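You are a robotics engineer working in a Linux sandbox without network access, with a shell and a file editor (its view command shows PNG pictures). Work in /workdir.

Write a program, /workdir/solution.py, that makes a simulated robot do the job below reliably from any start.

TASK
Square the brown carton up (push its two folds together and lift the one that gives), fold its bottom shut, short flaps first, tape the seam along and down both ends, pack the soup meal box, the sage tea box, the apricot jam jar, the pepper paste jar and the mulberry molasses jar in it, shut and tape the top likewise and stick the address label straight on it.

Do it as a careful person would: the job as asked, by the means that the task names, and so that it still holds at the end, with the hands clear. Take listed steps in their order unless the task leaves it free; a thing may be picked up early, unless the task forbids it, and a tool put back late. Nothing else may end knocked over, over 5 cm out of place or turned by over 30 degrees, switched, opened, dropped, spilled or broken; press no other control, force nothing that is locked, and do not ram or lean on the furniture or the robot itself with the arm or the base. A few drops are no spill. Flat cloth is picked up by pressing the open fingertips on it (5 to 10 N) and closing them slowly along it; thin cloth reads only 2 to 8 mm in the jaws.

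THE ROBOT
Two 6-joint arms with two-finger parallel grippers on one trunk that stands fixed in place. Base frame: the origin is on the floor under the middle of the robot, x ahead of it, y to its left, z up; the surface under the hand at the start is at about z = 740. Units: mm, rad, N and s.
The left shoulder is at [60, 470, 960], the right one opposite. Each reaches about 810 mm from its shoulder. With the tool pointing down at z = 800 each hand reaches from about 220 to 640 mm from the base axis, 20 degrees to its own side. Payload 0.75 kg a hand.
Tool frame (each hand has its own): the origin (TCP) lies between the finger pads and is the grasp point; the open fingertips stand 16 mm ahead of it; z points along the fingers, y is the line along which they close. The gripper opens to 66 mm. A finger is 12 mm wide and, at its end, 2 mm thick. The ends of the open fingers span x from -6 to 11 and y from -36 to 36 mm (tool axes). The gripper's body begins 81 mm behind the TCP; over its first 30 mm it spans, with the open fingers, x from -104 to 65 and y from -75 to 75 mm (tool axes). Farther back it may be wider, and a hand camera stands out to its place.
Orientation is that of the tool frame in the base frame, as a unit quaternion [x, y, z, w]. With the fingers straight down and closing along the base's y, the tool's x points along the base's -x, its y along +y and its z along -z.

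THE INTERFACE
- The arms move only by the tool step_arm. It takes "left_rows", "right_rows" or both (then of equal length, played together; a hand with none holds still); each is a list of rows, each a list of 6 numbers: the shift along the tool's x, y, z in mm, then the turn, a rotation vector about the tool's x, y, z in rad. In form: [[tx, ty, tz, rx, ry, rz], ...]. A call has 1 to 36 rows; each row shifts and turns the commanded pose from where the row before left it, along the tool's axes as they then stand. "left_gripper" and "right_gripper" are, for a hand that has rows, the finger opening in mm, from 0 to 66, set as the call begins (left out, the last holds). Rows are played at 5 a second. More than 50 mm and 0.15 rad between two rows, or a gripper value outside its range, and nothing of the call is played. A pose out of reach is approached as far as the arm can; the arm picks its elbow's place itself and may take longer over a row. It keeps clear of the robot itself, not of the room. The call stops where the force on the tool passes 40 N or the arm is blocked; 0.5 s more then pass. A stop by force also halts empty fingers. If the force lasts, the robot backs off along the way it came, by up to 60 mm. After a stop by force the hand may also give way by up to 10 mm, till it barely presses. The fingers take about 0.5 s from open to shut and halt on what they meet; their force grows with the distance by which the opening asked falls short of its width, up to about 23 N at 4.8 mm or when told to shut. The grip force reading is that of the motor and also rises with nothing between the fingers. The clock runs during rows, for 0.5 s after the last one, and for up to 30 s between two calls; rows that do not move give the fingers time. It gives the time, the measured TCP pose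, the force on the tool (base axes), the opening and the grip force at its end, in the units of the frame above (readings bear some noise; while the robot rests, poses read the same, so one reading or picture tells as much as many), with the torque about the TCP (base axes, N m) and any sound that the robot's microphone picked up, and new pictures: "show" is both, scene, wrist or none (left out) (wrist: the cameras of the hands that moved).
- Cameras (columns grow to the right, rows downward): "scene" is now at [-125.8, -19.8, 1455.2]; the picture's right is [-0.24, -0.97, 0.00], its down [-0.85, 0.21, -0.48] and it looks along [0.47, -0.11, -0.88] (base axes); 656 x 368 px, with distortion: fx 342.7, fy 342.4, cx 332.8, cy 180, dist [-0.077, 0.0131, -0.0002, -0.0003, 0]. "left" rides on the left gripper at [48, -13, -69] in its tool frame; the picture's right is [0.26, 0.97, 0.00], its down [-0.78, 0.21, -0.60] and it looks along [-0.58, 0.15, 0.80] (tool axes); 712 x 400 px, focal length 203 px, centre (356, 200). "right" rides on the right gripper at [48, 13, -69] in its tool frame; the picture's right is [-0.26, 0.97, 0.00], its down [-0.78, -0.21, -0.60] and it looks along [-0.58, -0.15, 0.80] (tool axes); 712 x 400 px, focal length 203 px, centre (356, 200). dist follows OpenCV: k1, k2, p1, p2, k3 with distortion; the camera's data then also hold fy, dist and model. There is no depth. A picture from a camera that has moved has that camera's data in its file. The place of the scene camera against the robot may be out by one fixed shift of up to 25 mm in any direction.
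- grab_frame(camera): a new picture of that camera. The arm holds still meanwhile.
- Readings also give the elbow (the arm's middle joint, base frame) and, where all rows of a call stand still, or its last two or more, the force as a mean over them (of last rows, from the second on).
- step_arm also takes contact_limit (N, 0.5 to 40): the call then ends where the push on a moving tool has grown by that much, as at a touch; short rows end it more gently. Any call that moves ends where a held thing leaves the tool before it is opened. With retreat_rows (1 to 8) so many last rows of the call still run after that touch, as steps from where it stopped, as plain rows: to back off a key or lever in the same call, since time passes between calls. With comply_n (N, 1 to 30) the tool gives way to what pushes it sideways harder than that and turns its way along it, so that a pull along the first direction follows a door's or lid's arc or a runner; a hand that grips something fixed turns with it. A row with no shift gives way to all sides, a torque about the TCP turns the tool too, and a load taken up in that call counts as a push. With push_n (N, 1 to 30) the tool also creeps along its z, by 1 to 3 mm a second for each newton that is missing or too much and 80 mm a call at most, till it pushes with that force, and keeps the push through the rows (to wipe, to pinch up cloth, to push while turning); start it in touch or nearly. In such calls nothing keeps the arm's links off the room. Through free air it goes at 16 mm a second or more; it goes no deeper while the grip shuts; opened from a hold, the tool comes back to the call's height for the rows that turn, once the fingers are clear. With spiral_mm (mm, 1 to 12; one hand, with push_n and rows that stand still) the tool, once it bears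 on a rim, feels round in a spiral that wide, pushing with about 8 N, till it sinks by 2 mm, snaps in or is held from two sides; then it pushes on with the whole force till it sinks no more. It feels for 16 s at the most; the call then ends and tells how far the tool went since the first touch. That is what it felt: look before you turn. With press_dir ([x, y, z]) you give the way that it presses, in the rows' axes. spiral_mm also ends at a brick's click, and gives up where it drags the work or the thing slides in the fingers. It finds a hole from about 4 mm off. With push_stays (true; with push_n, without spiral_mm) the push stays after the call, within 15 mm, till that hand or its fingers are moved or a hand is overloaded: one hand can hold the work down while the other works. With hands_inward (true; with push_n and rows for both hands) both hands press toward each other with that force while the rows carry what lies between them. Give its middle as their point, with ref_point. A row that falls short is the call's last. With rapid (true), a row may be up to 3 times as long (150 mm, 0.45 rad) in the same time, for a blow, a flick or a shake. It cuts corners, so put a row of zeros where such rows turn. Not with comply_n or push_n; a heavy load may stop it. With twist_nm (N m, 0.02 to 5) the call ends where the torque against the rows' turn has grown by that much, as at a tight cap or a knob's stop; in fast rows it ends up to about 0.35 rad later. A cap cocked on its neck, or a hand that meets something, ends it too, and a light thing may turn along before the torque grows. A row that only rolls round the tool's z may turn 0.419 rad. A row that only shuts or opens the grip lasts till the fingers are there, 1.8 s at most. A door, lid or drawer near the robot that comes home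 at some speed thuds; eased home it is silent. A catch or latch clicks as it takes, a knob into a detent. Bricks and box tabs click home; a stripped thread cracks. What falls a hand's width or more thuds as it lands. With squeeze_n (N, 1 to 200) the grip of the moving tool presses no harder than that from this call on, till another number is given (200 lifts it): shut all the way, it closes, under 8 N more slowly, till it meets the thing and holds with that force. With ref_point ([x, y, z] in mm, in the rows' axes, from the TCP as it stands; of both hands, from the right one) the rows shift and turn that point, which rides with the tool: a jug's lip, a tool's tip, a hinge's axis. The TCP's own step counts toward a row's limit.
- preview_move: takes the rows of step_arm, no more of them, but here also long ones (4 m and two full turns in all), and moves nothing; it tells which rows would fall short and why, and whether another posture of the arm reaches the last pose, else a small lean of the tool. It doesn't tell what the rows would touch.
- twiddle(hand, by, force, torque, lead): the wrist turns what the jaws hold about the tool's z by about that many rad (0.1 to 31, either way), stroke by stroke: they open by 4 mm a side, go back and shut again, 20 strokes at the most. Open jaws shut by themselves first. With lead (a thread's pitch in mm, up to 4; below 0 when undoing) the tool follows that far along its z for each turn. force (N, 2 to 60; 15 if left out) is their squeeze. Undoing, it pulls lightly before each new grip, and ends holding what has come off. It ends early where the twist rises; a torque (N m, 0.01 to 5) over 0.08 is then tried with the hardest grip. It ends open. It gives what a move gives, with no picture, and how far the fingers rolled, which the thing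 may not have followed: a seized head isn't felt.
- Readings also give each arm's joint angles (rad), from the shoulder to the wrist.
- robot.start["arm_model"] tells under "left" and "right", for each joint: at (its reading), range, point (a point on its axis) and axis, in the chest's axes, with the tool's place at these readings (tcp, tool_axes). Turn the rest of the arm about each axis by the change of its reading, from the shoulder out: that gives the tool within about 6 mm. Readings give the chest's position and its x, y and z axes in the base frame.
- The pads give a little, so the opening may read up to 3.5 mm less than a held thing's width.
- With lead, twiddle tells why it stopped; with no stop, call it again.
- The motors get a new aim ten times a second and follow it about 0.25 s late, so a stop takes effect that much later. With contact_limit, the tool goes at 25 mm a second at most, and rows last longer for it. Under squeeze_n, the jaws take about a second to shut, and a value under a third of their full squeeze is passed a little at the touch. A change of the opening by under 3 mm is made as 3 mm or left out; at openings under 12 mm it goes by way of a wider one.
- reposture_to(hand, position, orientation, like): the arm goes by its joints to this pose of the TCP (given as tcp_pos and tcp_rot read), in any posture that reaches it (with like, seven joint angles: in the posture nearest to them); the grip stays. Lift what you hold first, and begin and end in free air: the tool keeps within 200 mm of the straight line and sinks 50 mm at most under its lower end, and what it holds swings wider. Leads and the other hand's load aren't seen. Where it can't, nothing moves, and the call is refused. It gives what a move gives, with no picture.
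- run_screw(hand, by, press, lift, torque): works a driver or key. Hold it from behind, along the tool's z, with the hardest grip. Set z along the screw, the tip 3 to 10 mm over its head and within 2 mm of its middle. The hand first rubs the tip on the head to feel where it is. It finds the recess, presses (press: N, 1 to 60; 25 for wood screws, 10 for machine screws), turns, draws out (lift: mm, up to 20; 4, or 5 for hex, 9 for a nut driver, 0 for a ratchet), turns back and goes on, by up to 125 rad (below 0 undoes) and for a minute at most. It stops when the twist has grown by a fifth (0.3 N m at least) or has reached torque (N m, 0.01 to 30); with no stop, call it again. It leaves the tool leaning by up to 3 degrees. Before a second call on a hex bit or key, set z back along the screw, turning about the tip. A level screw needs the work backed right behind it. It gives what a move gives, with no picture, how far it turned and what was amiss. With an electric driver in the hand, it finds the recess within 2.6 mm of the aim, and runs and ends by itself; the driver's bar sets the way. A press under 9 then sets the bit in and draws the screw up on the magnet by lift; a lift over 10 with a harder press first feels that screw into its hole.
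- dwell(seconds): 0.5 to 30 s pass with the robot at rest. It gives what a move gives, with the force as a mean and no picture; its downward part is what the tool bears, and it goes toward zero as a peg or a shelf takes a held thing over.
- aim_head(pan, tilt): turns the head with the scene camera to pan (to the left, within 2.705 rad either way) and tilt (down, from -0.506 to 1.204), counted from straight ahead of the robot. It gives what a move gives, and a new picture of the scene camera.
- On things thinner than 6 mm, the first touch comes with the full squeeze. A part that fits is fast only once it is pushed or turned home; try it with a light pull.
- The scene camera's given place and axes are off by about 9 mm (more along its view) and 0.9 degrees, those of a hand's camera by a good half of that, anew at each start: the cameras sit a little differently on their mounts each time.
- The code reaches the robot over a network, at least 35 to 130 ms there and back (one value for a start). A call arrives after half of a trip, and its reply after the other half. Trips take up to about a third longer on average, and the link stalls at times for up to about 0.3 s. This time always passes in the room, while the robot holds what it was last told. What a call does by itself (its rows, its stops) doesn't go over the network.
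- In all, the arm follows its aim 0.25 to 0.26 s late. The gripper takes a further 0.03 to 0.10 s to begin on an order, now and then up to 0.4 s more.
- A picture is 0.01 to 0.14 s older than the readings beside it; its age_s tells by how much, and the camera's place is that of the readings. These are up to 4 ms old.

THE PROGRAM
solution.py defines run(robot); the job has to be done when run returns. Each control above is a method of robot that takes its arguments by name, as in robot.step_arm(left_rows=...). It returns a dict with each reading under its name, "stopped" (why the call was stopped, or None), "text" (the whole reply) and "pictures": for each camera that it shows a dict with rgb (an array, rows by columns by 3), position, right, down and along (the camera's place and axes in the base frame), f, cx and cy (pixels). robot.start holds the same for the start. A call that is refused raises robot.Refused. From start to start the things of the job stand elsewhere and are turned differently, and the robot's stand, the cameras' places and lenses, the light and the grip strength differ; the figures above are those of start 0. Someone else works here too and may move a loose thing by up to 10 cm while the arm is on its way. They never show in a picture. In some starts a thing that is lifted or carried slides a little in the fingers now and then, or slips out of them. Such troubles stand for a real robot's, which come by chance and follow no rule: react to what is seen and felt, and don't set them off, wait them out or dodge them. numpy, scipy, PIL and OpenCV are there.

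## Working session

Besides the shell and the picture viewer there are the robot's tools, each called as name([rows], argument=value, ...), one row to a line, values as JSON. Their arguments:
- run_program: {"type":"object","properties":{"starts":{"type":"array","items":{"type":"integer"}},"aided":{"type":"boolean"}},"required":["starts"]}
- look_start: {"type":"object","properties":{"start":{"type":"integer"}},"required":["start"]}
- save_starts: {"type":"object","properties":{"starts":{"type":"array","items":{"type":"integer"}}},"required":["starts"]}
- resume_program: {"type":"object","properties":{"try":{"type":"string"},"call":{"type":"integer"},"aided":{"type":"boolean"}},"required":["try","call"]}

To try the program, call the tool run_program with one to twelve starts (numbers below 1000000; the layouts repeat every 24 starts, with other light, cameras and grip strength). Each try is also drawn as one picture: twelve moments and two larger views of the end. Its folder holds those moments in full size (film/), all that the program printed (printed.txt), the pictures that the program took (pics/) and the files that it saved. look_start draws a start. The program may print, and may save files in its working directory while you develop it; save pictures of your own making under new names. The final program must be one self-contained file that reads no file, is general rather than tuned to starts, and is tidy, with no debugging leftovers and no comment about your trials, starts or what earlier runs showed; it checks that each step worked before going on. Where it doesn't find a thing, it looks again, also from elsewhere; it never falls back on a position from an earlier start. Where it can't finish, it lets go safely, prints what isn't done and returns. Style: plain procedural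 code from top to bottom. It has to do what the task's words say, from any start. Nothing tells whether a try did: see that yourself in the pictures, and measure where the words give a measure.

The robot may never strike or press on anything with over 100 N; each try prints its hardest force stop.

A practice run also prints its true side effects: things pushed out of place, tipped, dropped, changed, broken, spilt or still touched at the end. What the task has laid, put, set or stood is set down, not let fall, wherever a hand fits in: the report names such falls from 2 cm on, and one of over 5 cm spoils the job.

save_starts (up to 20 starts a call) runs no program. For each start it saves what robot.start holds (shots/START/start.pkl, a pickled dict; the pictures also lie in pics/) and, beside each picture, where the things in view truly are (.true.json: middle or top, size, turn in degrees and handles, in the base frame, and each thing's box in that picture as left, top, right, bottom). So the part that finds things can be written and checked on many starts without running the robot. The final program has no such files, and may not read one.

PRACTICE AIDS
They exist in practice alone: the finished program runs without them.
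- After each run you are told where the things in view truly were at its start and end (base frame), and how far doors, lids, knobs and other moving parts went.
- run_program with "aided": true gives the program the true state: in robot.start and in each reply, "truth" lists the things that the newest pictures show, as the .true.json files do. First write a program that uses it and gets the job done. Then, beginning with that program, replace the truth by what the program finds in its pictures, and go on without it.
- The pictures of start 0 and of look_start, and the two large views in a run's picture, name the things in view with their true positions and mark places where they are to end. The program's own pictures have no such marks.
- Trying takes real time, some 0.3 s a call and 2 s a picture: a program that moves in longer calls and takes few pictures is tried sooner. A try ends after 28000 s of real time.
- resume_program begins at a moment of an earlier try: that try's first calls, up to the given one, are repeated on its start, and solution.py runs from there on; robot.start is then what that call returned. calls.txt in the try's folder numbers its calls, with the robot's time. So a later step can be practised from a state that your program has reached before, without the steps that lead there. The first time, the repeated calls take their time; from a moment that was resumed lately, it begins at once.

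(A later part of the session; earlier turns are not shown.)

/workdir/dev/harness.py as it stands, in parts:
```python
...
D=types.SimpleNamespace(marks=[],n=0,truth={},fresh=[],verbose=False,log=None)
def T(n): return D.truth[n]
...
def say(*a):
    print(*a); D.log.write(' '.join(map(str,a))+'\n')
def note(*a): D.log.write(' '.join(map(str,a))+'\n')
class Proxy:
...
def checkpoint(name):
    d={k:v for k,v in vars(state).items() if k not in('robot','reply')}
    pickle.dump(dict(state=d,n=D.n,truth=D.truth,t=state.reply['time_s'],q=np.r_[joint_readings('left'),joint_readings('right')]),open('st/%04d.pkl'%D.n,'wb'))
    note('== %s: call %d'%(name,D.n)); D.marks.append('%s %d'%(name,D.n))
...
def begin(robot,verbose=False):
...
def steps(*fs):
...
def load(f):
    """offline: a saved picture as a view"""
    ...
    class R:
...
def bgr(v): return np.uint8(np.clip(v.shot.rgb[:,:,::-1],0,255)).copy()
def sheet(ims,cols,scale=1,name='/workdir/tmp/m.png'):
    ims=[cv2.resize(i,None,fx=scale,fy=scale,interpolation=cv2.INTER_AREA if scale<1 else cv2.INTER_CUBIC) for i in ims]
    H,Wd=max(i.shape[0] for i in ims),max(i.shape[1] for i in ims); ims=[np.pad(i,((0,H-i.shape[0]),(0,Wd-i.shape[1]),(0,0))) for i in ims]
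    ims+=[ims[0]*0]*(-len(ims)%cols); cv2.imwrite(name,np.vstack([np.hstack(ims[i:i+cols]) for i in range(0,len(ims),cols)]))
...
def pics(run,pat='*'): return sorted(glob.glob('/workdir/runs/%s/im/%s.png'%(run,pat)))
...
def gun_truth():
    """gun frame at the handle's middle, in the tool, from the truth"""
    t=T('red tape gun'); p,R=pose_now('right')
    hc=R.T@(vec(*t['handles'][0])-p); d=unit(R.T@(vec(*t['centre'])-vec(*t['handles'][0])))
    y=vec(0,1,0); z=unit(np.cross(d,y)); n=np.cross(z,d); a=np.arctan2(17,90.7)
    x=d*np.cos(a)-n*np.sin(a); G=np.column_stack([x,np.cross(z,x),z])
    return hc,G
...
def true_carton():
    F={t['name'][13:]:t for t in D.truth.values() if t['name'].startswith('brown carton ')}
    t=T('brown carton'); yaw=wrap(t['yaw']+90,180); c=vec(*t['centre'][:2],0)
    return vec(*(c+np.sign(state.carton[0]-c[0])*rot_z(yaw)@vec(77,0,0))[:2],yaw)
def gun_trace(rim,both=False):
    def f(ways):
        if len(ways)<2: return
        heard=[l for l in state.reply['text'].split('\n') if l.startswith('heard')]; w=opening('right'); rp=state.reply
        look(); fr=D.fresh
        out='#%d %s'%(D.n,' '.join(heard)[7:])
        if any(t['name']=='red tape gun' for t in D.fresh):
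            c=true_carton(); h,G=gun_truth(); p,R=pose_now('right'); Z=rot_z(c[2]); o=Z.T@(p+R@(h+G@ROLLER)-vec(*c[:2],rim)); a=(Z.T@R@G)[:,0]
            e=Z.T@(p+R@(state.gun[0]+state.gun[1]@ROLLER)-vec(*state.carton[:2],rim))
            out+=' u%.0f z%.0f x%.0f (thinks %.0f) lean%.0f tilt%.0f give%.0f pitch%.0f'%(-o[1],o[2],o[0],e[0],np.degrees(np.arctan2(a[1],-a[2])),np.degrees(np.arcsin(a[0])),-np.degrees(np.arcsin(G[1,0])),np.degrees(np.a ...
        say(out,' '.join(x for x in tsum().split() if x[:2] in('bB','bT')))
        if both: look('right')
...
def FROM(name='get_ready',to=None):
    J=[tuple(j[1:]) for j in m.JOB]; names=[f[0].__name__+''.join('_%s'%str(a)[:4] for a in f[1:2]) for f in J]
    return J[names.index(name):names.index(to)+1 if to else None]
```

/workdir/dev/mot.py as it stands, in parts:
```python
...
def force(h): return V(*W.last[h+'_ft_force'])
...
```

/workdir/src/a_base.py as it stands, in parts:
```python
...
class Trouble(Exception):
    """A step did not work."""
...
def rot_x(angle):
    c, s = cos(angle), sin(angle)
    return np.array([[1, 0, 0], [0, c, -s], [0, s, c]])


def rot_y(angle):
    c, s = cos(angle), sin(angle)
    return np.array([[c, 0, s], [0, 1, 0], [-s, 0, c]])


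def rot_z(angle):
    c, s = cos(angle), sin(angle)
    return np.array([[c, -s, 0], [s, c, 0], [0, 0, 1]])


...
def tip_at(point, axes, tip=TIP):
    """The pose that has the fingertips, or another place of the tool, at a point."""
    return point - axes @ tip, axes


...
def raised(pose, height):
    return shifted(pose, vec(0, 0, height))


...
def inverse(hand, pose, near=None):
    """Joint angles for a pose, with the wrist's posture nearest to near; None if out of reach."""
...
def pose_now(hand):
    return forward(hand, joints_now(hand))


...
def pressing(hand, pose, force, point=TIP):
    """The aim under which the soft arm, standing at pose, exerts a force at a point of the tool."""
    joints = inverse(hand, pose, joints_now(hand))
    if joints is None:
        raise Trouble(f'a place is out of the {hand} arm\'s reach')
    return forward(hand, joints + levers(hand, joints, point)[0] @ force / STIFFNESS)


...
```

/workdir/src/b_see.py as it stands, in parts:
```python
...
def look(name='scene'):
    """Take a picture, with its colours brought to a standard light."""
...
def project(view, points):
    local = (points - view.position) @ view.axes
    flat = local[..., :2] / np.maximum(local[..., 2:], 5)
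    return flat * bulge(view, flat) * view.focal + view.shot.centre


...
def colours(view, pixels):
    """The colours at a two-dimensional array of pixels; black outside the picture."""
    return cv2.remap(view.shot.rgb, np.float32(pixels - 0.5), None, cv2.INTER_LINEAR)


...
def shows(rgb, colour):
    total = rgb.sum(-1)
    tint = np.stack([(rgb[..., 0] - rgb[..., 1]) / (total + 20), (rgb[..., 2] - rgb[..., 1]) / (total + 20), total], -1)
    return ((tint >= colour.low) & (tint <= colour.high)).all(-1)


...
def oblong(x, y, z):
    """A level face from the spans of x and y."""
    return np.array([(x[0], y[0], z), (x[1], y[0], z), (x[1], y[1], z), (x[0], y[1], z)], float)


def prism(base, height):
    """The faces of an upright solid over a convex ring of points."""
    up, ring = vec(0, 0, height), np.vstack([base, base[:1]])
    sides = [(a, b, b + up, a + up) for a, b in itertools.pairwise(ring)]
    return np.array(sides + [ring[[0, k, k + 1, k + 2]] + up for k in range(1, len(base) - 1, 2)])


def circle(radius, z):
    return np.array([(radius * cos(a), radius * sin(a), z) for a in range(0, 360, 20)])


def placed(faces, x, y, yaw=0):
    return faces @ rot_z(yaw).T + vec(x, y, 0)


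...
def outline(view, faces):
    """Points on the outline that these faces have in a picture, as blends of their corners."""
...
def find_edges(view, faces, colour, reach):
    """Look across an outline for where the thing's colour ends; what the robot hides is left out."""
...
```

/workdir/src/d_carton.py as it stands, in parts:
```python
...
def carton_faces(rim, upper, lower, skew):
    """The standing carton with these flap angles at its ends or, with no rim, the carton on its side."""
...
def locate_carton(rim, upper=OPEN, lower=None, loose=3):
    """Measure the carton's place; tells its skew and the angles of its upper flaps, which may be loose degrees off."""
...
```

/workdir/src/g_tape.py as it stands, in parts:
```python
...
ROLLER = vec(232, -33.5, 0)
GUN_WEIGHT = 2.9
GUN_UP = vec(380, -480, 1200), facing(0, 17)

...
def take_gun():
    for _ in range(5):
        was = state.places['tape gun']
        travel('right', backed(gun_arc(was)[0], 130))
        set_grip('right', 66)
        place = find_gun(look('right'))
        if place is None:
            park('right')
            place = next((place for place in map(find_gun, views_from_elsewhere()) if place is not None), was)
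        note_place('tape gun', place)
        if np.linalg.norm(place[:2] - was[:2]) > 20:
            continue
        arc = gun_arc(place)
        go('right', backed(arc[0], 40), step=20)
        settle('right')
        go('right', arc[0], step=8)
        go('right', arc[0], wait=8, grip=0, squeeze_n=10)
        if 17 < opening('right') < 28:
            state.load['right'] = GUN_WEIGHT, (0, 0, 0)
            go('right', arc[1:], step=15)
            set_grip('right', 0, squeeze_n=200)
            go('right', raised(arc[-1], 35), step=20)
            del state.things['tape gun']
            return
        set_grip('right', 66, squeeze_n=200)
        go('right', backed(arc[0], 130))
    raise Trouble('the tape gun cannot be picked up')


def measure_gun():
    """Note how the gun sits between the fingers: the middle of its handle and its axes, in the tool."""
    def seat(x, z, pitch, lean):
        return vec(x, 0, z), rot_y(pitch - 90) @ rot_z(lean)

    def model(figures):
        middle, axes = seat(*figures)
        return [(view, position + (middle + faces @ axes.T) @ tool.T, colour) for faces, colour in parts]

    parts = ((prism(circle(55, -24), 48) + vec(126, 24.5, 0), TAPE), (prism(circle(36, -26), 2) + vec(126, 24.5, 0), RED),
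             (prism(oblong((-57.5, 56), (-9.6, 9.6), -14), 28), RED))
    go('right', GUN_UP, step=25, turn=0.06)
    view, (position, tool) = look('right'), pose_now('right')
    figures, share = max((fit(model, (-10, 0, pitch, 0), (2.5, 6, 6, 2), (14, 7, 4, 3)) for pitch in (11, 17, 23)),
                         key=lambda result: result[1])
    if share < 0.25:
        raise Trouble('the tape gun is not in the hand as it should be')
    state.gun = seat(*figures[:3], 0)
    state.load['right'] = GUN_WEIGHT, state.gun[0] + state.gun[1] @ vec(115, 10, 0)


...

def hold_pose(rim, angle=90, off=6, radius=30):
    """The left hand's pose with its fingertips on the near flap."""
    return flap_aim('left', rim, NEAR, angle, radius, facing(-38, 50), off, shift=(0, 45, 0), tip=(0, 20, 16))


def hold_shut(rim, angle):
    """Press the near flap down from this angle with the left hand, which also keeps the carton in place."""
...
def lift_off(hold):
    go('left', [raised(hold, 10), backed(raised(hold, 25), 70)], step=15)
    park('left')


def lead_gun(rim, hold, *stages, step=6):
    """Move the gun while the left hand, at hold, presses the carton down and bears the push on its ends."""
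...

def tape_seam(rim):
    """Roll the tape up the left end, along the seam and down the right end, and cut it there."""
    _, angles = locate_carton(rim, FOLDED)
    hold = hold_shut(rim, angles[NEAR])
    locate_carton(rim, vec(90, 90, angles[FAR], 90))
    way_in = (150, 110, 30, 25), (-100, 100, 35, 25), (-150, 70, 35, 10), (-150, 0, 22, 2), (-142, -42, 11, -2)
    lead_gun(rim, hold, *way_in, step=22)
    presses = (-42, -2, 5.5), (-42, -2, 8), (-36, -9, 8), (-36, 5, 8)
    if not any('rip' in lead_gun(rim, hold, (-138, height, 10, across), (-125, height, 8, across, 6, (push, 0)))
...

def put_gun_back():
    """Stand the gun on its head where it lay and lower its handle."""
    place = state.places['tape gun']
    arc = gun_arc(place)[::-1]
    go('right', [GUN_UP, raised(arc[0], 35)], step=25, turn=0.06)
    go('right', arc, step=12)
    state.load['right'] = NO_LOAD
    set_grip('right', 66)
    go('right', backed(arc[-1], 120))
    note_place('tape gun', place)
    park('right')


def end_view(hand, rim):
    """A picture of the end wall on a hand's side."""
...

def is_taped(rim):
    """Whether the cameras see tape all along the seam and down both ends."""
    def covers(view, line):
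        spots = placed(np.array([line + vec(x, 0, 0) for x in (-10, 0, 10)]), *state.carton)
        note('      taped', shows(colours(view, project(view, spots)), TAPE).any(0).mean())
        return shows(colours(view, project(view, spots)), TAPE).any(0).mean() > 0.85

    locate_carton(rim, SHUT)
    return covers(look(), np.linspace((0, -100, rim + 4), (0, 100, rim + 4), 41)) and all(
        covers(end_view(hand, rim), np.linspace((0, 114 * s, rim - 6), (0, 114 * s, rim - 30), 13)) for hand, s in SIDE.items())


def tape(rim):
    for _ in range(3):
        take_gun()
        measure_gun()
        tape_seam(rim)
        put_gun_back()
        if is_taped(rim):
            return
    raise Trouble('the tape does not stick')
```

View /workdir/tmp/m.png

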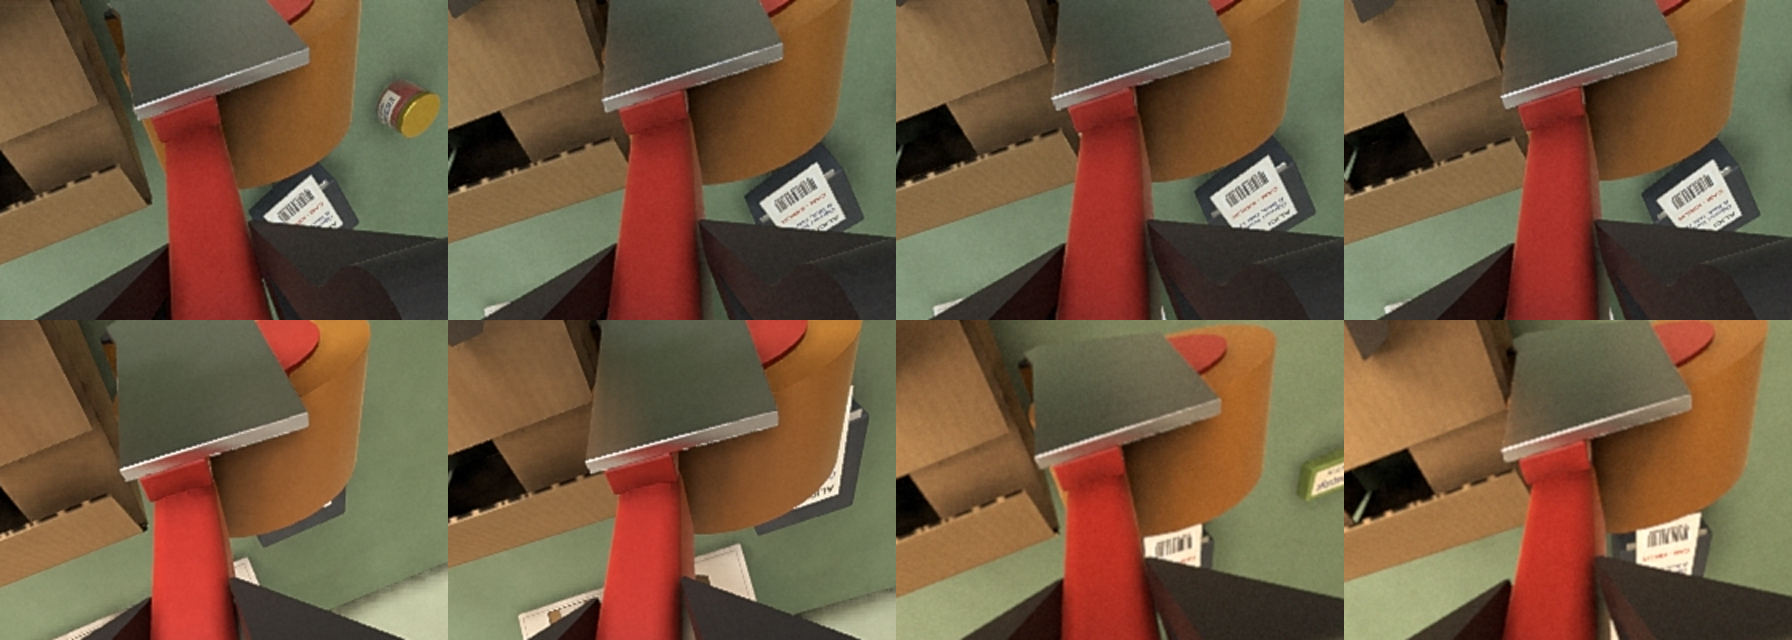

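```bash
cd /workdir; cat > tmp/ro.py <<'E'
import sys; sys.path.insert(0,'/workdir/dev')
from harness import *
D.log=open('/dev/null','w')
rim=BOTTOM_RIM
core=np.array([(126+36*cos(a),24.5+36*sin(a),-25) for a in np.linspace(27,153,8)])
parts = ((prism(circle(55, -24), 48) + vec(126, 24.5, 0), TAPE), (prism(core, 1), RED),
         (prism(oblong((-57.5, 56), (-9.6, 9.6), -14), 28), RED))
def seat(x, z, pitch, lean): return vec(x, 0, z), rot_y(pitch - 90) @ rot_z(lean)
E=[]; ims=[]
for run in sys.argv[1:]:
  d=glob.glob('/workdir/runs/%s*'%run)[0]
  st=[pickle.load(open(g,'rb')) for g in sorted(glob.glob(d+'/st/*.pkl'))][0]['state']
  c0=vec(*map(float,re.findall(r'carton \[ *(\S+) +(\S+) +(\S+?) *\]',open(d+'/log.txt').read())[1]))
  g0=st['gun']; last=(g0[0][0],g0[0][2],np.degrees(np.arctan2(g0[1][0,0],g0[1][2,0])),0)
  fs=pics(run+'*','*r')
  for f in fs[2:-1]:
    n=int(os.path.basename(f)[:-5])
    s=max(g for g in pics(run+'*','*s') if int(os.path.basename(g)[:-5])<n)
    sv=load(s)
    if not any(t['name']=='red tape gun' for t in D.fresh): continue
    state.carton=c0; c=true_carton(); h,G=gun_truth(); p,R=pose_now('right'); Z=rot_z(c[2]); o=Z.T@(p+R@(h+G@ROLLER)-vec(*c[:2],rim))
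    give=-np.degrees(np.arcsin(G[1,0]))
    if abs(give)>2.5 or abs(o[1])>170: continue
    far=[t['now'] for t in D.truth.values() if t['name'].endswith('back bottom flap')][0]
    v=load(f); position,tool=pose_now('right')
    faces=carton_faces(rim,(90,90,far,90),OPEN,0)
    out='%s %d u%4.0f x%3.0f z%3.0f'%(run,n,-o[1],o[0],o[2]); row=[]
    for mode in ('none','hand','scene','both'):
        def model(fg):
            middle, axes = seat(*fg[:4]); L=[]
            if mode in('hand','both'):
                L+=[(v, position + (middle + fa @ axes.T) @ tool.T, colour) for fa, colour in parts]+[(v,placed(faces,*fg[7:])-fg[4:7],CARD)]
            if mode in('scene','both'):
                L+=[(sv, position + fg[4:7]+(middle + fa @ axes.T) @ tool.T, colour) for fa, colour in parts]+[(sv,placed(faces,*fg[7:]),CARD)]
            return L
        guess=vec(*last,0,0,0,*c0)
        t=time.time()
        fg,sh=(guess,0) if mode=='none' else fit(model,guess,(2,3,2,2,5,5,4,4,4,1),(12,7,4,3))
        mid,ax=seat(*fg[:4]); roller=position+fg[4:7]+tool@(mid+ax@ROLLER)
        e=rot_z(fg[9]).T@(roller-vec(*fg[7:9],rim))-o
        out+=' | %s %s %.2f'%(mode,e.round().astype(int),sh); row.append(e)
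    print(out,fg[4:7].round(),'%.1fs'%(time.time()-t)); E.append(row)
    for vv in (v,sv):
        im=cv2.resize(bgr(vv),None,fx=2,fy=2,interpolation=cv2.INTER_CUBIC)
        for (v2,fa,col) in model(fg):
            if v2 is not vv: continue
            for u in outline(vv,fa)[1]: cv2.circle(im,tuple(np.int32(u*2)),1,(0,255,255),-1)
            for u in find_edges(vv,fa,col,3).pixels: cv2.circle(im,tuple(np.int32(u*2)),2,(255,255,0),-1)
        ims.append(im[:450,300:1000] if vv is v else im[50:500,400:1100])
E=np.array(E); print('mean',E.mean(0),'\nstd',E.std(0))
sheet(ims[-6:],2,1.2)
E
python3 tmp/ro.py 134 135 136 138 139 137
```

```text
134 232 u-138 x  7 z-42 | none [-1  3 -1] 0.00 | hand [ 3 10 -3] 0.55 | scene [-13  11   2] 0.87 | both [ 3  9 -4] 0.74 [ 1.  4. -2.] 0.1s
134 245 u-104 x 10 z 19 | none [-2 -4  1] 0.00 | hand [-1 -1 -2] 0.65 | scene [-8  7  3] 0.86 | both [ 1  4 -1] 0.77 [-0.  6. -0.] 0.1s
134 249 u -95 x  8 z 16 | none [-4 -9  0] 0.00 | hand [-1  3  0] 0.51 | scene [-9  9  4] 0.84 | both [-3  4  3] 0.70 [-3.  7.  2.] 0.1s
134 263 u 138 x 15 z-16 | none [-14  -1   2] 0.00 | hand [-5  3  1] 0.39 | scene [-7 14  8] 0.91 | both [-2  6  0] 0.71 [9. 8. 1.] 0.1s
135 228 u-144 x 10 z-45 | none [-5 -3  1] 0.00 | hand [-6  0 -1] 0.63 | scene [-15   9   0] 0.89 | both [-10   3  -1] 0.77 [-2.  5. -4.] 0.1s
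135 241 u-103 x 18 z 18 | none [-7 -5  2] 0.00 | hand [-4  1  0] 0.62 | scene [-11  10   2] 0.84 | both [-9  7  2] 0.75 [-3.  8. -0.] 0.1s
135 245 u -99 x 13 z 16 | none [ -8 -12   0] 0.00 | hand [-5  3  3] 0.66 | scene [-10  10   2] 0.84 | both [-3  5  2] 0.77 [-4.  8.  1.] 0.1s
135 259 u 135 x 14 z-16 | none [-12  -3   3] 0.00 | hand [-3  2  2] 0.34 | scene [-8 13  8] 0.84 | both [-1  4  0] 0.67 [ 7. 10.  0.] 0.1s
136 283 u-137 x 10 z-44 | none [-6  3  0] 0.00 | hand [ 2  5 -2] 0.69 | scene [-14  12   3] 0.81 | both [ 0  6 -1] 0.74 [ 1.  2. -0.] 0.1s
136 304 u-100 x 12 z 16 | none [-2  1  9] 0.00 | hand [-3 10  8] 0.67 | scene [-13  11   7] 0.76 | both [-2  9  4] 0.75 [-2.  5.  5.] 0.1s
136 322 u 145 x 12 z-29 | none [-16   2   9] 0.00 | hand [0 8 2] 0.46 | scene [-12  22  14] 0.88 | both [ 1 11  3] 0.69 [6. 3. 4.] 0.1s
138 228 u-139 x -6 z-50 | none [3 4 8] 0.00 | hand [ 0  6 -3] 0.65 | scene [-13  10   3] 0.89 | both [-1  6 -3] 0.75 [-2.  4. -5.] 0.1s
139 283 u-136 x  2 z-41 | none [-2  5 -1] 0.00 | hand [-2  5 -3] 0.70 | scene [-14  11   2] 0.83 | both [-2  5 -3] 0.77 [ 2.  1. -2.] 0.1s
139 296 u -97 x 11 z 18 | none [-5  1  2] 0.00 | hand [-2  3 -3] 0.65 | scene [-10   6   5] 0.83 | both [-3  6 -2] 0.74 [ 2.  2. -1.] 0.1s
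139 314 u 151 x -1 z-24 | none [-8  8  5] 0.00 | hand [2 7 3] 0.46 | scene [-10  21  14] 0.80 | both [3 8 2] 0.63 [9. 4. 1.] 0.1s
137 232 u-140 x -3 z-43 | none [0 1 1] 0.00 | hand [ 1  4 -5] 0.62 | scene [-15   8   3] 0.88 | both [ 1  5 -5] 0.77 [ 1.  4. -4.] 0.1s
137 245 u -99 x  8 z 18 | none [-3 -2  3] 0.00 | hand [ 0  6 -3] 0.58 | scene [-8  8  4] 0.86 | both [ 0  7 -2] 0.73 [ 1.  6. -2.] 0.1s
137 263 u 142 x  3 z-22 | none [-14   1   3] 0.00 | hand [1 6 2] 0.41 | scene [-6 16  9] 0.91 | both [3 9 1] 0.69 [8. 6. 1.] 0.1s
mean [[ -5.8  -0.5   2.6]
 [ -1.3   4.5  -0.1]
 [-10.8  11.6   5.2]
 [ -1.3   6.4  -0.2]] 
std [[5.3 4.7 3. ]
 [2.5 3.1 3. ]
 [2.7 4.3 3.8]
 [3.5 2.  2.5]]
```

```bash
cd /workdir; grep -h "lead_gun\|taped\|== " runs/133_start5/log.txt | sed -n '/fold_shut/,/== tape/p' | grep "heard\|taped\|==" | sed 's/ l\[.*r\[/ r[/; s/F\[.*heard//' | head -40; grep -n "heard" -A1 runs/137_start1/calls.txt | head -5; python3 - <<'E'
import pickle,glob
for f in sorted(glob.glob('/workdir/runs/137_start1/im/23[4-6]*.pkl'))[:1]:
    print(pickle.load(open(f,'rb'))['read']['text'][-600:])
E
```

```text
== fold_shut: call 259
#284 <genexpr>.lead_gun r[ 356  -80 1112] : rip
#285 tape_seam.lead_gun r[ 360  -96 1144] : rip
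#287 tape_seam.lead_gun r[ 360 -179 1165] : rip
#289 tape_seam.lead_gun r[ 354 -375 1140] : rip, snap
#312 is_taped.look C[280, -199, 866] y-90 t90 bB90 fB90 rB90
      taped 0.21951219512195122
#335 <genexpr>.lead_gun r[ 355  -75 1108] : rip
#336 tape_seam.lead_gun r[ 353  -91 1147] : rip
#339 tape_seam.lead_gun r[ 355 -176 1160] : rip
#340 tape_seam.lead_gun r[ 352 -375 1139] : rip, rip, rip, rip, rip, rip
#341 tape_seam.lead_gun r[ 356 -443 1122] : rip
#346 tape_seam.lead_gun r[ 350 -498 1027] : snap, rip
#348 tape_seam.lead_gun r[ 349 -457 1064] : snap
#359 is_taped.look C[281, -197, 866] y-89 t90 bB90 fB90 rB90
      taped 1.0
      taped 1.0
      taped 0.0
#394 <genexpr>.lead_gun r[ 355  -76 1111] : rip
#395 tape_seam.lead_gun r[ 358  -91 1142] : rip
#397 tape_seam.lead_gun r[ 359 -174 1162] : rip
#399 tape_seam.lead_gun r[ 356 -370 1140] : rip, rip, rip, rip, rip
#400 tape_seam.lead_gun r[ 360 -439 1122] : rip, rip
#402 tape_seam.lead_gun r[ 360 -439 1120] : rip
#404 tape_seam.lead_gun r[ 357 -495 1062] : rip
#405 tape_seam.lead_gun r[ 355 -494 1027] : rip
#407 tape_seam.lead_gun r[ 353 -453 1062] : snap
#418 is_taped.look C[283, -194, 866] y-89 t90 bB90 fB90 rB90
      taped 1.0
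      taped 1.0
      taped 1.0
== tape: call 428
== fold_shut: call 633
#658 <genexpr>.lead_gun r[ 351  -62 1036] : rip, snap, rip
#659 tape_seam.lead_gun r[ 352  -76 1066] : rip
#661 tape_seam.lead_gun r[ 356 -159 1089] : rip
#663 tape_seam.lead_gun r[ 348 -365 1063] : rip, rip, rip, rip
#664 tape_seam.lead_gun r[ 350 -426 1048] : rip
#668 tape_seam.lead_gun r[ 344 -482  985] : rip
#669 tape_seam.lead_gun r[ 344 -481  956] : rip, snap, rip
52.0]
right_tcp_pos: [347.6, -61.9, 1108.9]
right_tcp_rot: [0.039, 0.984, 0.019, 0.174]
right_ft_force: [-5.0, -4.8, -10.3]
right_ft_torque: [1.26, 0.01, -0.02]
right_gripper_width: 22.8
right_finger_force: 33.0
right_joint angles: [1.073, 0.394, 0.0, 0.897, -0.295, 1.651, 1.098]
right_elbow: [140.9, -320.2, 1214.0]
left joints allow a turn about the tool's z of: [4.189, -1.92]
right joints allow a turn about the tool's z of: [1.92, -4.014]
chest position: [-0.4, 0.2, 960.0]
chest axes: [[1.0, 0.0, 0.0003], [0.0, 1.0, -0.0002], [-0.0003, 0.0002, 1.0]]
head pan, tilt: [-0.248, 0.929]
heard: rip
```

```bash
cd /workdir; python3 - <<'E'
s=open('src/g_tape.py').read()
a=s.index('def measure_gun'); b=s.index('def hold_pose')
s=s[:a]+'''def gun_seat(x, z, pitch, lean=0):
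    """The middle of the gun's handle and the gun's axes, in the tool."""
    return vec(x, 0, z), rot_y(pitch - 90) @ rot_z(lean)


def measure_gun(carton=None):
    """Note how the gun sits between the fingers and, given the carton's faces, how far ahead the hand sees the seam."""
    def model(figures):
        middle, axes = gun_seat(*figures[:4])
        parts = [(view, position + (middle + faces @ axes.T) @ tool.T, colour) for faces, colour in GUN_PARTS]
        return parts if carton is None else parts + [(view, carton + vec(*figures[4:], 0), CARD)]

    view, (position, tool) = look('right'), pose_now('right')
    figures, share = max((fit(model, (*state.gun + vec(0, 0, more), 0, 0, 0), (2.5, 5, 4, 2, 7, 7), (14, 7, 4, 3))
                          for more in (0, -6, 6)), key=lambda result: result[1])
    note('      gun', figures.round(1), '%.2f' % share)
    if share < 0.25:
        raise Trouble('the tape gun is not in the hand as it should be')
    state.gun, state.seam_ahead = figures[:3], figures[4]
    middle, axes = gun_seat(*state.gun)
    state.load['right'] = GUN_WEIGHT, middle + axes @ vec(115, 10, 0)


def gun_aim(rim, along, height, lean, across=0, give=0, force=(0, 0)):
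    """The right hand's aim that has the roller at a place by the seam, pushing to the right and up with a force.

    along counts from the carton's middle to the right, and the handle leans that way. Under load the gun
    leans by up to 8 degrees more or less than the hand: that is give.
    """
    frame, (middle, axes) = rot_z(state.carton[2]), gun_seat(*state.gun)
    turned = rot_x(-give)
    roller = turned @ (middle + axes @ ROLLER)
    tool = frame @ rot_x(lean) @ rot_y(90) @ (turned @ axes).T
    pose = tip_at(placed(vec(state.seam_ahead + across, -along, rim + height), *state.carton), tool, roller)
    if lean < 20 and inverse('right', raised(pose, 5)) is None:
        return gun_aim(rim, along, height, lean + 1, across, give, force)
    return pressing('right', pose, frame @ vec(0, -force[0], force[1]), roller)


'''+s[b:]
s=s.replace('''GUN_WEIGHT = 2.9
''','''GUN_PARTS = ((prism(circle(55, -24), 48) + vec(126, 24.5, 0), TAPE),
             (prism(circle(36, -25)[1:9], 1) + vec(126, 24.5, 0), RED),
             (prism(oblong((-57.5, 56), (-9.6, 9.6), -14), 28), RED))
GUN_WEIGHT = 2.9
''')
s=s.replace('''            go('right', raised(arc[-1], 35), step=20)
            del state.things['tape gun']
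            return
''','''            del state.things['tape gun']
            go('right', [raised(arc[-1], 35), GUN_UP], step=22, turn=0.06)
            state.gun = vec(-9, 3, 17)
            return measure_gun()
''')
a=s.index('def tape_seam'); b=s.index('def put_gun_back')
s=s[:a]+'''def line_up(rim, hold, far, *stages):
    """Take the gun through free air, and see where it then hangs by the carton, whose far flap has this angle."""
    lead_gun(rim, hold, *stages, step=12)
    measure_gun(placed(carton_faces(rim, (90, 90, far, 90), SHUT if rim == TOP_RIM else OPEN, 0), *state.carton))


def tape_seam(rim):
    """Roll the tape up the left end, along the seam and down the right end, and cut it there."""
    _, angles = locate_carton(rim, FOLDED)
    hold = hold_shut(rim, angles[NEAR])
    locate_carton(rim, vec(90, 90, angles[FAR], 90))
    lead_gun(rim, hold, (150, 110, 30, 25), (-100, 100, 35, 25), (-150, 70, 35, 10), (-150, 0, 22), step=22)
    for across, push in ((-3, 5.5), (-9, 7), (3, 7)):
        line_up(rim, hold, angles[FAR], (-142, -42, 11))
        if 'rip' in lead_gun(rim, hold, (-138, -42, 10, across), *[(-125, -42, 8, across, 6, (push, 0))] * 4,
                             (-125, -4, 12, across, 6, (5.5, 0)), (-138, 0, 16, across, 2)):
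            break
    line_up(rim, hold, angles[FAR], (-134, 35, 22, 10), (-130, 76, 26, 22))
    lead_gun(rim, hold, (-98, 76, 26, 22), *((-98, 14 + 76 * cos(a), 26, 76 - 76 * sin(a)) for a in (52, 65, 78, 90)))
    lead_gun(rim, hold, (-98, 15, 26, -2, 5, (0, -7)))
    lead_gun(rim, hold, (0, 15, 26, -4, 6, (1.5, -7)), (104, 15, 44, -7, 6, (1.5, -7)))
    middle = hold_pose(rim, radius=90, off=9)
    go('left', [raised(hold, 12), raised(middle, 12), middle], step=8)
    hold, depth = middle, -50 if rim == BOTTOM_RIM else -46
    lead_gun(rim, hold, (104, 15, 44, -7, 6, (0, -7)))
    lead_gun(rim, hold, (108, 20, 48, -7, 2), (142, 14, 55, -7))
    for across in (-7, -13, -1):
        line_up(rim, hold, 90, (142, -13, 55))
        if 'rip' in lead_gun(rim, hold, (138, -13, 55, across), *[(125, -13, 55, across, -6, (-5.5, 0))] * 2,
                             *((125, height, 55, across, -6, (-7, 0)) for height in (-35, depth))):
            break
        lead_gun(rim, hold, (142, depth, 55))
    for lean in (47, 42, 38, 34, 30, 26):
        if lead_gun(rim, hold, (125, depth, lean, across, -6, (-6, 0))).strip().endswith('snap'):
            break
    lead_gun(rim, hold, (150, depth, lean, across, -3), (200, 80, 25), step=15)
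    lift_off(hold)


'''+s[b:]
a=s.index('def is_taped')
s=s[:a]+'''def is_taped(rim):
    """Whether the cameras see tape all along the seam and down both ends."""
    def covers(view, start, end):
        line = np.linspace(start, end, int(np.linalg.norm(vec(*start) - end) / 5) + 1)
        spots = placed(np.array([line + vec(x, 0, 0) for x in (-10, 0, 10)]), *state.carton)
        taped = shows(colours(view, project(view, spots)), TAPE).any(0)
        note('      taped', ''.join('.#'[int(t)] for t in taped))
        return np.convolve(taped, np.ones(3), 'valid').all()

    locate_carton(rim, SHUT)
    return covers(look(), (0, -110, rim + 4), (0, 110, rim + 4)) and all(
        covers(end_view(hand, rim), (0, 114 * s, rim - 3), (0, 114 * s, rim - 58)) for hand, s in SIDE.items())


def tape(rim):
    for _ in range(4):
        take_gun()
        tape_seam(rim)
        put_gun_back()
        if is_taped(rim):
            return
    raise Trouble('the tape does not stick')
'''
open('src/g_tape.py','w').write(s)
h=open('dev/harness.py').read()
h=h.replace("e=Z.T@(p+R@(state.gun[0]+state.gun[1]@ROLLER)-vec(*state.carton[:2],rim))","gs=gun_seat(*state.gun); e=Z.T@(p+R@(gs[0]+gs[1]@ROLLER)-vec(*state.carton[:2],rim)); e[0]-=state.seam_ahead")
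open('dev/harness.py','w').write(h)
E
cat > solution.py <<'E'
import sys; sys.path.insert(0,'/workdir/dev')
from harness import *
def probe():
    rim=BOTTOM_RIM
    take_gun(); checkpoint('gun')
    gun_trace(rim)
    tape_seam(rim); D.trace=None
    put_gun_back(); say(is_taped(rim))
def run(robot):
    begin(robot); steps(probe); say(*D.marks)
E
grep -n "state.gun\|measure_gun" src/*.py | grep -v g_tape
```

```text
(no output)
```

resume_program(try="133_start2", call=203, aided=true)

```text
start 2: the program ran to its end; ended at 530 s after 75 calls; force stops 0; side effects: none; picture: runs/140_start2/film.png
truly, at the start (base frame, mm): brown carton middle [462.0, -178.0, 742.0], turned -61.0 degrees; soup meal box middle [467.0, 75.0, 754.0], turned 82.0 degrees; brown carton inside top [423.0, -200.0, 818.0], turned -61.0 degrees; sage tea box middle [364.0, 56.0, 753.0], turned 161.0 degrees; apricot jam jar middle [447.0, 167.0, 770.0], turned -81.0 degrees; pepper paste jar middle [564.0, 270.0, 770.0], turned 8.0 degrees; mulberry molasses jar middle [408.0, 289.0, 770.0], turned -156.0 degrees; address label middle [646.0, 110.0, 815.0], turned -62.0 degrees; brown carton left bottom flap middle [371.0, -189.0, 748.0], turned to 0.0 degrees (shut 90.0, open 0.0); brown carton front bottom flap middle [385.0, -221.0, 742.0], turned to 0.0 degrees (shut 90.0, open 0.0); brown carton left wall middle [445.0, -147.0, 748.0], turned to 2.0 degrees (shut 90.0, open 0.0); brown carton left top flap middle [519.0, -106.0, 748.0], turned to 0.0 degrees (shut 90.0, open 0.0); brown carton front top flap middle [540.0, -135.0, 742.0], turned to 0.0 degrees (shut 90.0, open 0.0); brown carton back bottom flap middle [458.0, -352.0, 751.0], turned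 to 0.0 degrees (shut 90.0, open 0.0); brown carton back wall middle [535.0, -309.0, 751.0], turned to 178.0 degrees (shut 90.0, open 0.0); label feeder middle [669.0, 122.0, 777.0], turned -62.0 degrees
truly, at the end (base frame, mm): brown carton middle [320.0, -182.0, 866.0], turned -89.0 degrees; soup meal box middle [487.0, 430.0, 754.0], turned 90.0 degrees; brown carton inside top [396.0, -181.0, 911.0], turned -89.0 degrees; sage tea box middle [385.0, 431.0, 753.0], turned -89.0 degrees; apricot jam jar middle [585.0, 431.0, 770.0], turned -35.0 degrees; pepper paste jar middle [564.0, 270.0, 770.0], turned 8.0 degrees; mulberry molasses jar middle [408.0, 289.0, 770.0], turned -156.0 degrees; address label middle [646.0, 110.0, 815.0], turned -62.0 degrees; brown carton right wall middle [398.0, -292.0, 866.0], turned to 89.9 degrees (shut 90.0, open 0.0); brown carton right bottom flap middle [398.0, -254.0, 913.0], turned to 90.0 degrees (shut 90.0, open 0.0); brown carton front bottom flap middle [358.0, -181.0, 917.0], turned to 90.3 degrees (shut 90.0, open 0.0); brown carton right top flap middle [398.0, -292.0, 782.0], turned to 0.0 degrees (shut 90.0, open 0.0); brown carton back bottom flap middle [435.0, -180.0, 917.0], turned to 90.3 degrees (shut 90.0, open 0.0); red tape gun middle [522.0, -504.0, 769.0], turned 10.0 degrees
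truly, parts that move: brown carton left bottom flap turns from 90 (shut) to 0 (open) degrees: 0 at the start, 0 to 90 on the way, 90 at the end; brown carton front bottom flap turns from 90 (shut) to 0 (open) degrees: 0 at the start, 0 to 90.3 on the way, 90.3 at the end; brown carton left wall turns from 90 (shut) to 0 (open) degrees: 2 at the start, 2 to 89.9 on the way, 89.9 at the end; brown carton left top flap turns from 90 (shut) to 0 (open) degrees: 0 at the start, 0 to 0 on the way, 0 at the end; brown carton front top flap turns from 90 (shut) to 0 (open) degrees: 0 at the start, -0.9 to 0 on the way, -0.5 at the end; brown carton back bottom flap turns from 90 (shut) to 0 (open) degrees: 0 at the start, 0 to 90.3 on the way, 90.3 at the end; brown carton back wall turns from 90 (shut) to 0 (open) degrees: 178 at the start, 90.1 to 178 on the way, 90.1 at the end; brown carton right wall turns from 90 (shut) to 0 (open) degrees: 88.9 at the start, 88.9 to 89.9 on the way, 89.9 at the end
#224  u-151 z-8 x2 (thinks -5) lean21 tilt2 give1 pitch18 bB51
#226  u-142 z-50 x3 (thinks -4) lean10 tilt2 give1 pitch18 bB51
#230 rip, rip u-137 z-7 x-6 (thinks -7) lean15 tilt-1 give-1 pitch18 bB51
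#232  u-136 z71 x22 (thinks 20) lean26 tilt-1 give-0 pitch17 bB51
#236  u-101 z18 x7 (thinks 4) lean26 tilt1 give0 pitch17 bB87
#238 rip u-97 z16 x1 (thinks -3) lean24 tilt0 give-2 pitch17 bB90
#241 rip, rip u98 z16 x-1 (thinks -8) lean45 tilt-0 give-6 pitch17 bB90
#244  u98 z15 x1 (thinks -9) lean45 tilt1 give-6 pitch16 bB90
#246  u137 z14 x2 (thinks -5) lean54 tilt-0 give1 pitch17 bB90
#248  u140 z-17 x10 (thinks 2) lean54 tilt-0 give1 pitch17 bB90
#252 rip, rip u130 z-54 x-0 (thinks -4) lean54 tilt2 give7 pitch15 bB90
#254  u130 z-51 x-4 (thinks -6) lean46 tilt1 give7 pitch16 bB90
#256 snap u129 z-51 x-3 (thinks -4) lean41 tilt1 give7 pitch16 bB90
#258  u227 z71 x2 (thinks 1) lean18 tilt1 give7 pitch16 bB90
True
gun 216 probe 278
```

```bash
cd /workdir; grep "  gun\|taped" runs/140*/log.txt; cat > solution.py <<'E'
import sys; sys.path.insert(0,'/workdir/dev')
from harness import *
def run(robot):
    begin(robot); steps(*FROM()); say(*D.marks)
E
cat src/c_survey.py
```

```text
      gun [-4.7  0.1 20.2  1.5  0.   0. ] 0.45
      gun [-0.1  3.8 16.8 -0.9  3.8 -6.9] 0.65
      gun [ 0.2  6.3 17.4  0.5  2.  -7.6] 0.68
      gun [-1.   7.6 17.2 -0.  -6.5 -8.2] 0.42
#268 is_taped.look C[320, -182, 866] y-89 t90 bB90 fB90 rB90 rW89
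      taped .############################################
      taped ############
      taped ############


# ---------------------------------------------------------------- survey and calibration

# The flat carton about the middle of its lower long wall; its folds lie at y = 110 and y = -260.
FLAT = np.concatenate([prism(oblong((-127.5, 127.5), (-108, 111), TABLE + 1), 3.5),
                       prism(oblong((-127.5, 127.5), (-261, -42), TABLE + 9.5), 3.5),
                       [oblong((-124, 124), (-42, 111), TABLE + 9) + np.outer((3, 3, -2.5, -2.5), (0, 0, 1))],
                       [oblong((-124, 124), (-261, -108), TABLE + 4) + np.outer((3.5, 3.5, -3, -3), (0, 0, 1))]])
# The red parts of the lying tape gun about the middle of its handle.
GUN = np.concatenate([prism(oblong((-64, 65), (-12.5, 8.5), TABLE + 16), 27.5),
                      prism(circle(36, TABLE + 52.5) + vec(126, 25, 0), 3)])
LABEL = np.array([oblong((-57.5, 57.5), (-38.5, 38.5), TABLE + 75)])
LID = prism(circle(26, TABLE + 50), 11)
GOODS = {'soup meal box': (52, 85, 28), 'sage tea box': (50, 80, 26), 'apricot jam jar': (52, 52, 61),
         'pepper paste jar': (52, 52, 61), 'mulberry molasses jar': (52, 52, 61)}
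BOXES, JARS = list(GOODS)[:2], list(GOODS)[2:]


def shape_of(name):
    """The faces and the colour by which a thing is measured."""
    if name in JARS:
        return LID, GOLD
    if name in GOODS:
        width, length, height = GOODS[name]
        box = prism(oblong((-width / 2, width / 2), (-length / 2, length / 2), TABLE), height)
        return box, SAGE if 'tea' in name else CREAM
    return {'flat carton': (FLAT, CARD), 'tape gun': (GUN, RED), 'label': (LABEL, PAPER)}[name]


def measure(view, name, guess):
    """x, y and yaw of a thing that is roughly at guess; None if its outline is not there."""
    faces, colour = shape_of(name)
    place, share = fit(lambda f: [(view, placed(faces, *f), colour)], guess, (12, 12, 0.1 if name in JARS else 8),
                       (5, 4, 3) if view.shot.name == 'scene' and name in GOODS else (14, 7, 3))
    return place if share > 0.3 else None


def find_flat_carton(view):
    places, rgb = plan(view, TABLE + 8)
    (x, y, yaw), score = best_place(places, shows(rgb, CARD), (254, 372), range(-60, 61, 5))
    return measure(view, 'flat carton', (x - 75 * sin(yaw), y + 75 * cos(yaw), yaw)) if score > 0.4 else None


def find_gun(view):
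    places, rgb = plan(view, TABLE + 40)
    guess, score = best_place(places, shows(rgb, RED), (130, 26), range(-60, 61, 5))
    return measure(view, 'tape gun', guess) if score > 0.4 else None


def find_label(view):
    places, rgb = plan(view, TABLE + 75, (560, 80), (160, 300))
    paper = cv2.morphologyEx(np.uint8(shows(rgb, PAPER)), cv2.MORPH_CLOSE, np.ones((7, 7)))
    guess, score = best_place(places, paper - 1.0 * shows(rgb, BLACK), (114, 76), range(-60, 61, 5))
    return measure(view, 'label', guess) if score > 0.7 else None


def find_leaflet(view):
    """The room behind the foot of the stand-up leaflet."""
    places, rgb = plan(view, TABLE, (720, -130), (190, 600))
    paper = cv2.morphologyEx(np.uint8(shows(rgb, PAPER)), cv2.MORPH_CLOSE, np.ones((9, 25))) > 0
    foot = paper[10:] & ~paper[:-10] & np.roll(paper, -30, 0)[10:]
    (x, y, yaw), _ = best_place(places[10:], foot, (20, 280), range(-40, 41, 4))
    return block((x + 60 * cos(yaw), y + 60 * sin(yaw)), yaw, (70, 165), TABLE + 230)


def find_table(view):
    """The x of the table's front edge and the y of its left edge."""
    places, rgb = plan(view, TABLE, (300, -100), (150, 350))
    front = places[np.argmax(shows(rgb, GREEN).mean(1) > 0.25), 0, 0]
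    places, rgb = plan(view, TABLE, (460, 490), (120, 130))
    green = np.median(rgb[..., 1] / (rgb[..., 0] + 1), axis=0)
    return front, places[0, 3 + np.argmax(green[:-6] - green[6:]), 1]


def find_good(view, name, near=None, but=()):
    """x, y and yaw of a box, or of any jar, that stands on the table outside the blocks in but; or None."""
    size = GOODS[name]
    level = TABLE + (size[2] - 2 if name in JARS else size[2] / 2 + 4)
    places, rgb = plan(view, level, *([(450, 120), (220, 320)] if near is None else [near[:2], (140, 140)]))
    if name in JARS:
        worth = 1.0 * shows(rgb, GOLD)
    else:
        sage = shows(rgb, SAGE)
        by_sage = cv2.blur(np.float32(sage), (23, 23)) > 0.07
        worth = 1.0 * (sage | shows(rgb, CREAM) | shows(rgb, WHITE)) * (by_sage if 'tea' in name else ~by_sage)
    worth[places[..., 0] < state.table_front + 10] = 0
    for thing in but:
        worth[beside(places, thing) < 0] = 0
    guess, score = best_place(places, worth, size[:2], [0] if name in JARS else range(-90, 90, 10))
    return measure(view, name, guess) if score > 0.35 else None


def jar_tint(view, place):
    """How much redder and yellower than grey the filling of a jar is."""
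    toward = heading(view.position[:2] - place[:2])
    spots = [[vec(*place[:2], TABLE + z) + 25 * rot_z(toward + a)[:, 0] for a in range(-60, 61, 8)] for z in range(8, 44, 3)]
    red, green, blue = colours(view, project(view, np.array(spots))).reshape(-1, 3).T
    tints = np.column_stack([red - green, green - blue]) / (red + green + blue + 20)[:, None]
    return tints[np.argsort(tints @ vec(1, -0.6))[-15:]].mean(0)


def note_place(name, place):
    """Enter where a thing stands, and the room that it takes."""
    state.places[name] = x, y, yaw = place = vec(*place)
    if name in GOODS:
        state.things[name] = block(place, yaw, vec(*GOODS[name][:2]) / 2, TABLE + GOODS[name][2])
    else:
        middle, half, top = {'flat carton': ((0, -75), (128, 187), 14), 'tape gun': ((90, 17), (155, 63), 58),
                             'label': ((15, 0), (72, 60), 76)}[name]
        state.things[name] = block(placed(vec(*middle, 0), x, y, yaw), yaw, half, TABLE + top)


def views_from_elsewhere():
    """A picture from the head, and then more from other places for as long as they are asked for."""
    yield look()
    for pan, tilt in ((0.1, 0.9), (-0.55, 0.9), (-0.25, 0.93)):
        call('aim_head', pan=pan, tilt=tilt)
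        yield look()
    for hand, y in (('left', 250), ('left', 20), ('right', -450)):
        travel(hand, looking(hand, vec(340, y + 60 * SIDE[hand], 1060), vec(460, y, TABLE), vec(1, 0, 0)))
        view = look(hand)
        park(hand)
        yield view


def find_anywhere(name, finder):
    """Look from one place after another till a thing is found."""
    for view in views_from_elsewhere():
        place = finder(view)
        if place is not None:
            note_place(name, place)
            return place
    raise Trouble(f'the {name} is nowhere to be seen')


def survey():
    """Find the carton, the gun, the label and the goods."""
    finders = {'flat carton': find_flat_carton, 'tape gun': find_gun, 'label': find_label}
    for view in views_from_elsewhere():
        if 'leaflet' not in state.things:
            state.things['leaflet'] = find_leaflet(view)
            state.table_front, state.table_left = find_table(view)
        for name in [*finders, *JARS, 'sage tea box', 'soup meal box']:
            if name not in state.places:
                known = [thing for other, thing in state.things.items() if other != 'unknown']
                place = finders[name](view) if name in finders else find_good(view, name, but=known)
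                if place is not None:
                    note_place(name, place)
        missing = [name for name in [*finders, *GOODS] if name not in state.places]
        if not missing:
            break
    else:
        raise Trouble(f'the {missing[0]} is nowhere to be seen')
    del state.things['unknown']
    jars = sorted((state.places[name] for name in JARS), key=lambda place: jar_tint(view, place)[0])
    jars[1:] = sorted(jars[1:], key=lambda place: heading(jar_tint(view, place)))
    for name, place in zip(reversed(JARS), jars):
        note_place(name, place)


def viewpoints(hand, target, count):
    """Postures that show the target to a hand's camera and differ as much as they can."""
    choices = []
    for x, y, z, up in itertools.product(range(230, 500, 60), range(-560, 261, 80), (930, 1000, 1070), range(0, 360, 45)):
        distance = np.linalg.norm(vec(x, y, z) - target)
        if distance < min(2 * (z - TABLE), 420 + 40 * SIDE[hand]):
            pose = looking(hand, vec(x, y, z), target, rot_z(up)[:, 0])
            joints, points = inverse(hand, pose), hull(pose)
            if (joint_room(joints) > 0.25 and joints[4] > 0.4 and abs(joints[3]) < 1.5
                    and points[:, 2].min() > TABLE + 140 and 150 < points[:, 0].min() and points[:, 0].max() < 560):
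                choices.append(joints)
    chosen = choices[:1]
    while len(chosen) < count:
        gaps = np.linalg.norm((np.array(choices)[:, None] - chosen) * vec(2, 2, 2, 1.5, 2, 0.7), axis=2)
        chosen.append(choices[gaps.min(1).argmax()])
    return sorted(chosen, key=lambda joints: joints[5])


def calibrate():
    """Work out how the arms' readings and the cameras' given places are off, from views of the flat carton."""
    for view in views_from_elsewhere():
        place = find_flat_carton(view)
        if place is not None:
            break
    else:
        raise Trouble('the carton is nowhere to be seen')
    shots = [view.shot]
    for hand in SIDE:
        for joints in viewpoints(hand, placed(vec(0, -75, TABLE), *place), 7):
            travel(hand, forward(hand, joints))
            shots.append(look(hand).shot)
        park(hand)
    share = fit_errors(shots, place)
    for hand in SIDE:
        state.aim[hand] = pose_now(hand)
    return share


def fit_errors(shots, place):
    """Adjust the joints' zeros and the cameras' mounts till all pictures show the flat carton in one place."""
    def model(figures):
        state.errors = dict(zip(('scene', 'left', 'right'), np.split(figures[3:], (7, 19))))
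        return [(camera(shot), placed(FLAT, *figures[:3]), CARD) for shot in shots]

    arm = (0.02, 0.015, 0.015, 0.05, 0.035, 0.035, 4, 4, 5, 0.006, 0.006, 0.006)
    figures, share = fit(model, (*place, *np.zeros(31)), (25, 25, 3, 10, 10, 12, 0.01, 0.01, 0.01, 0.015, *arm, *arm),
                         (36, 20, 10, 5, 3, 3))
    model(figures)
    return share
```

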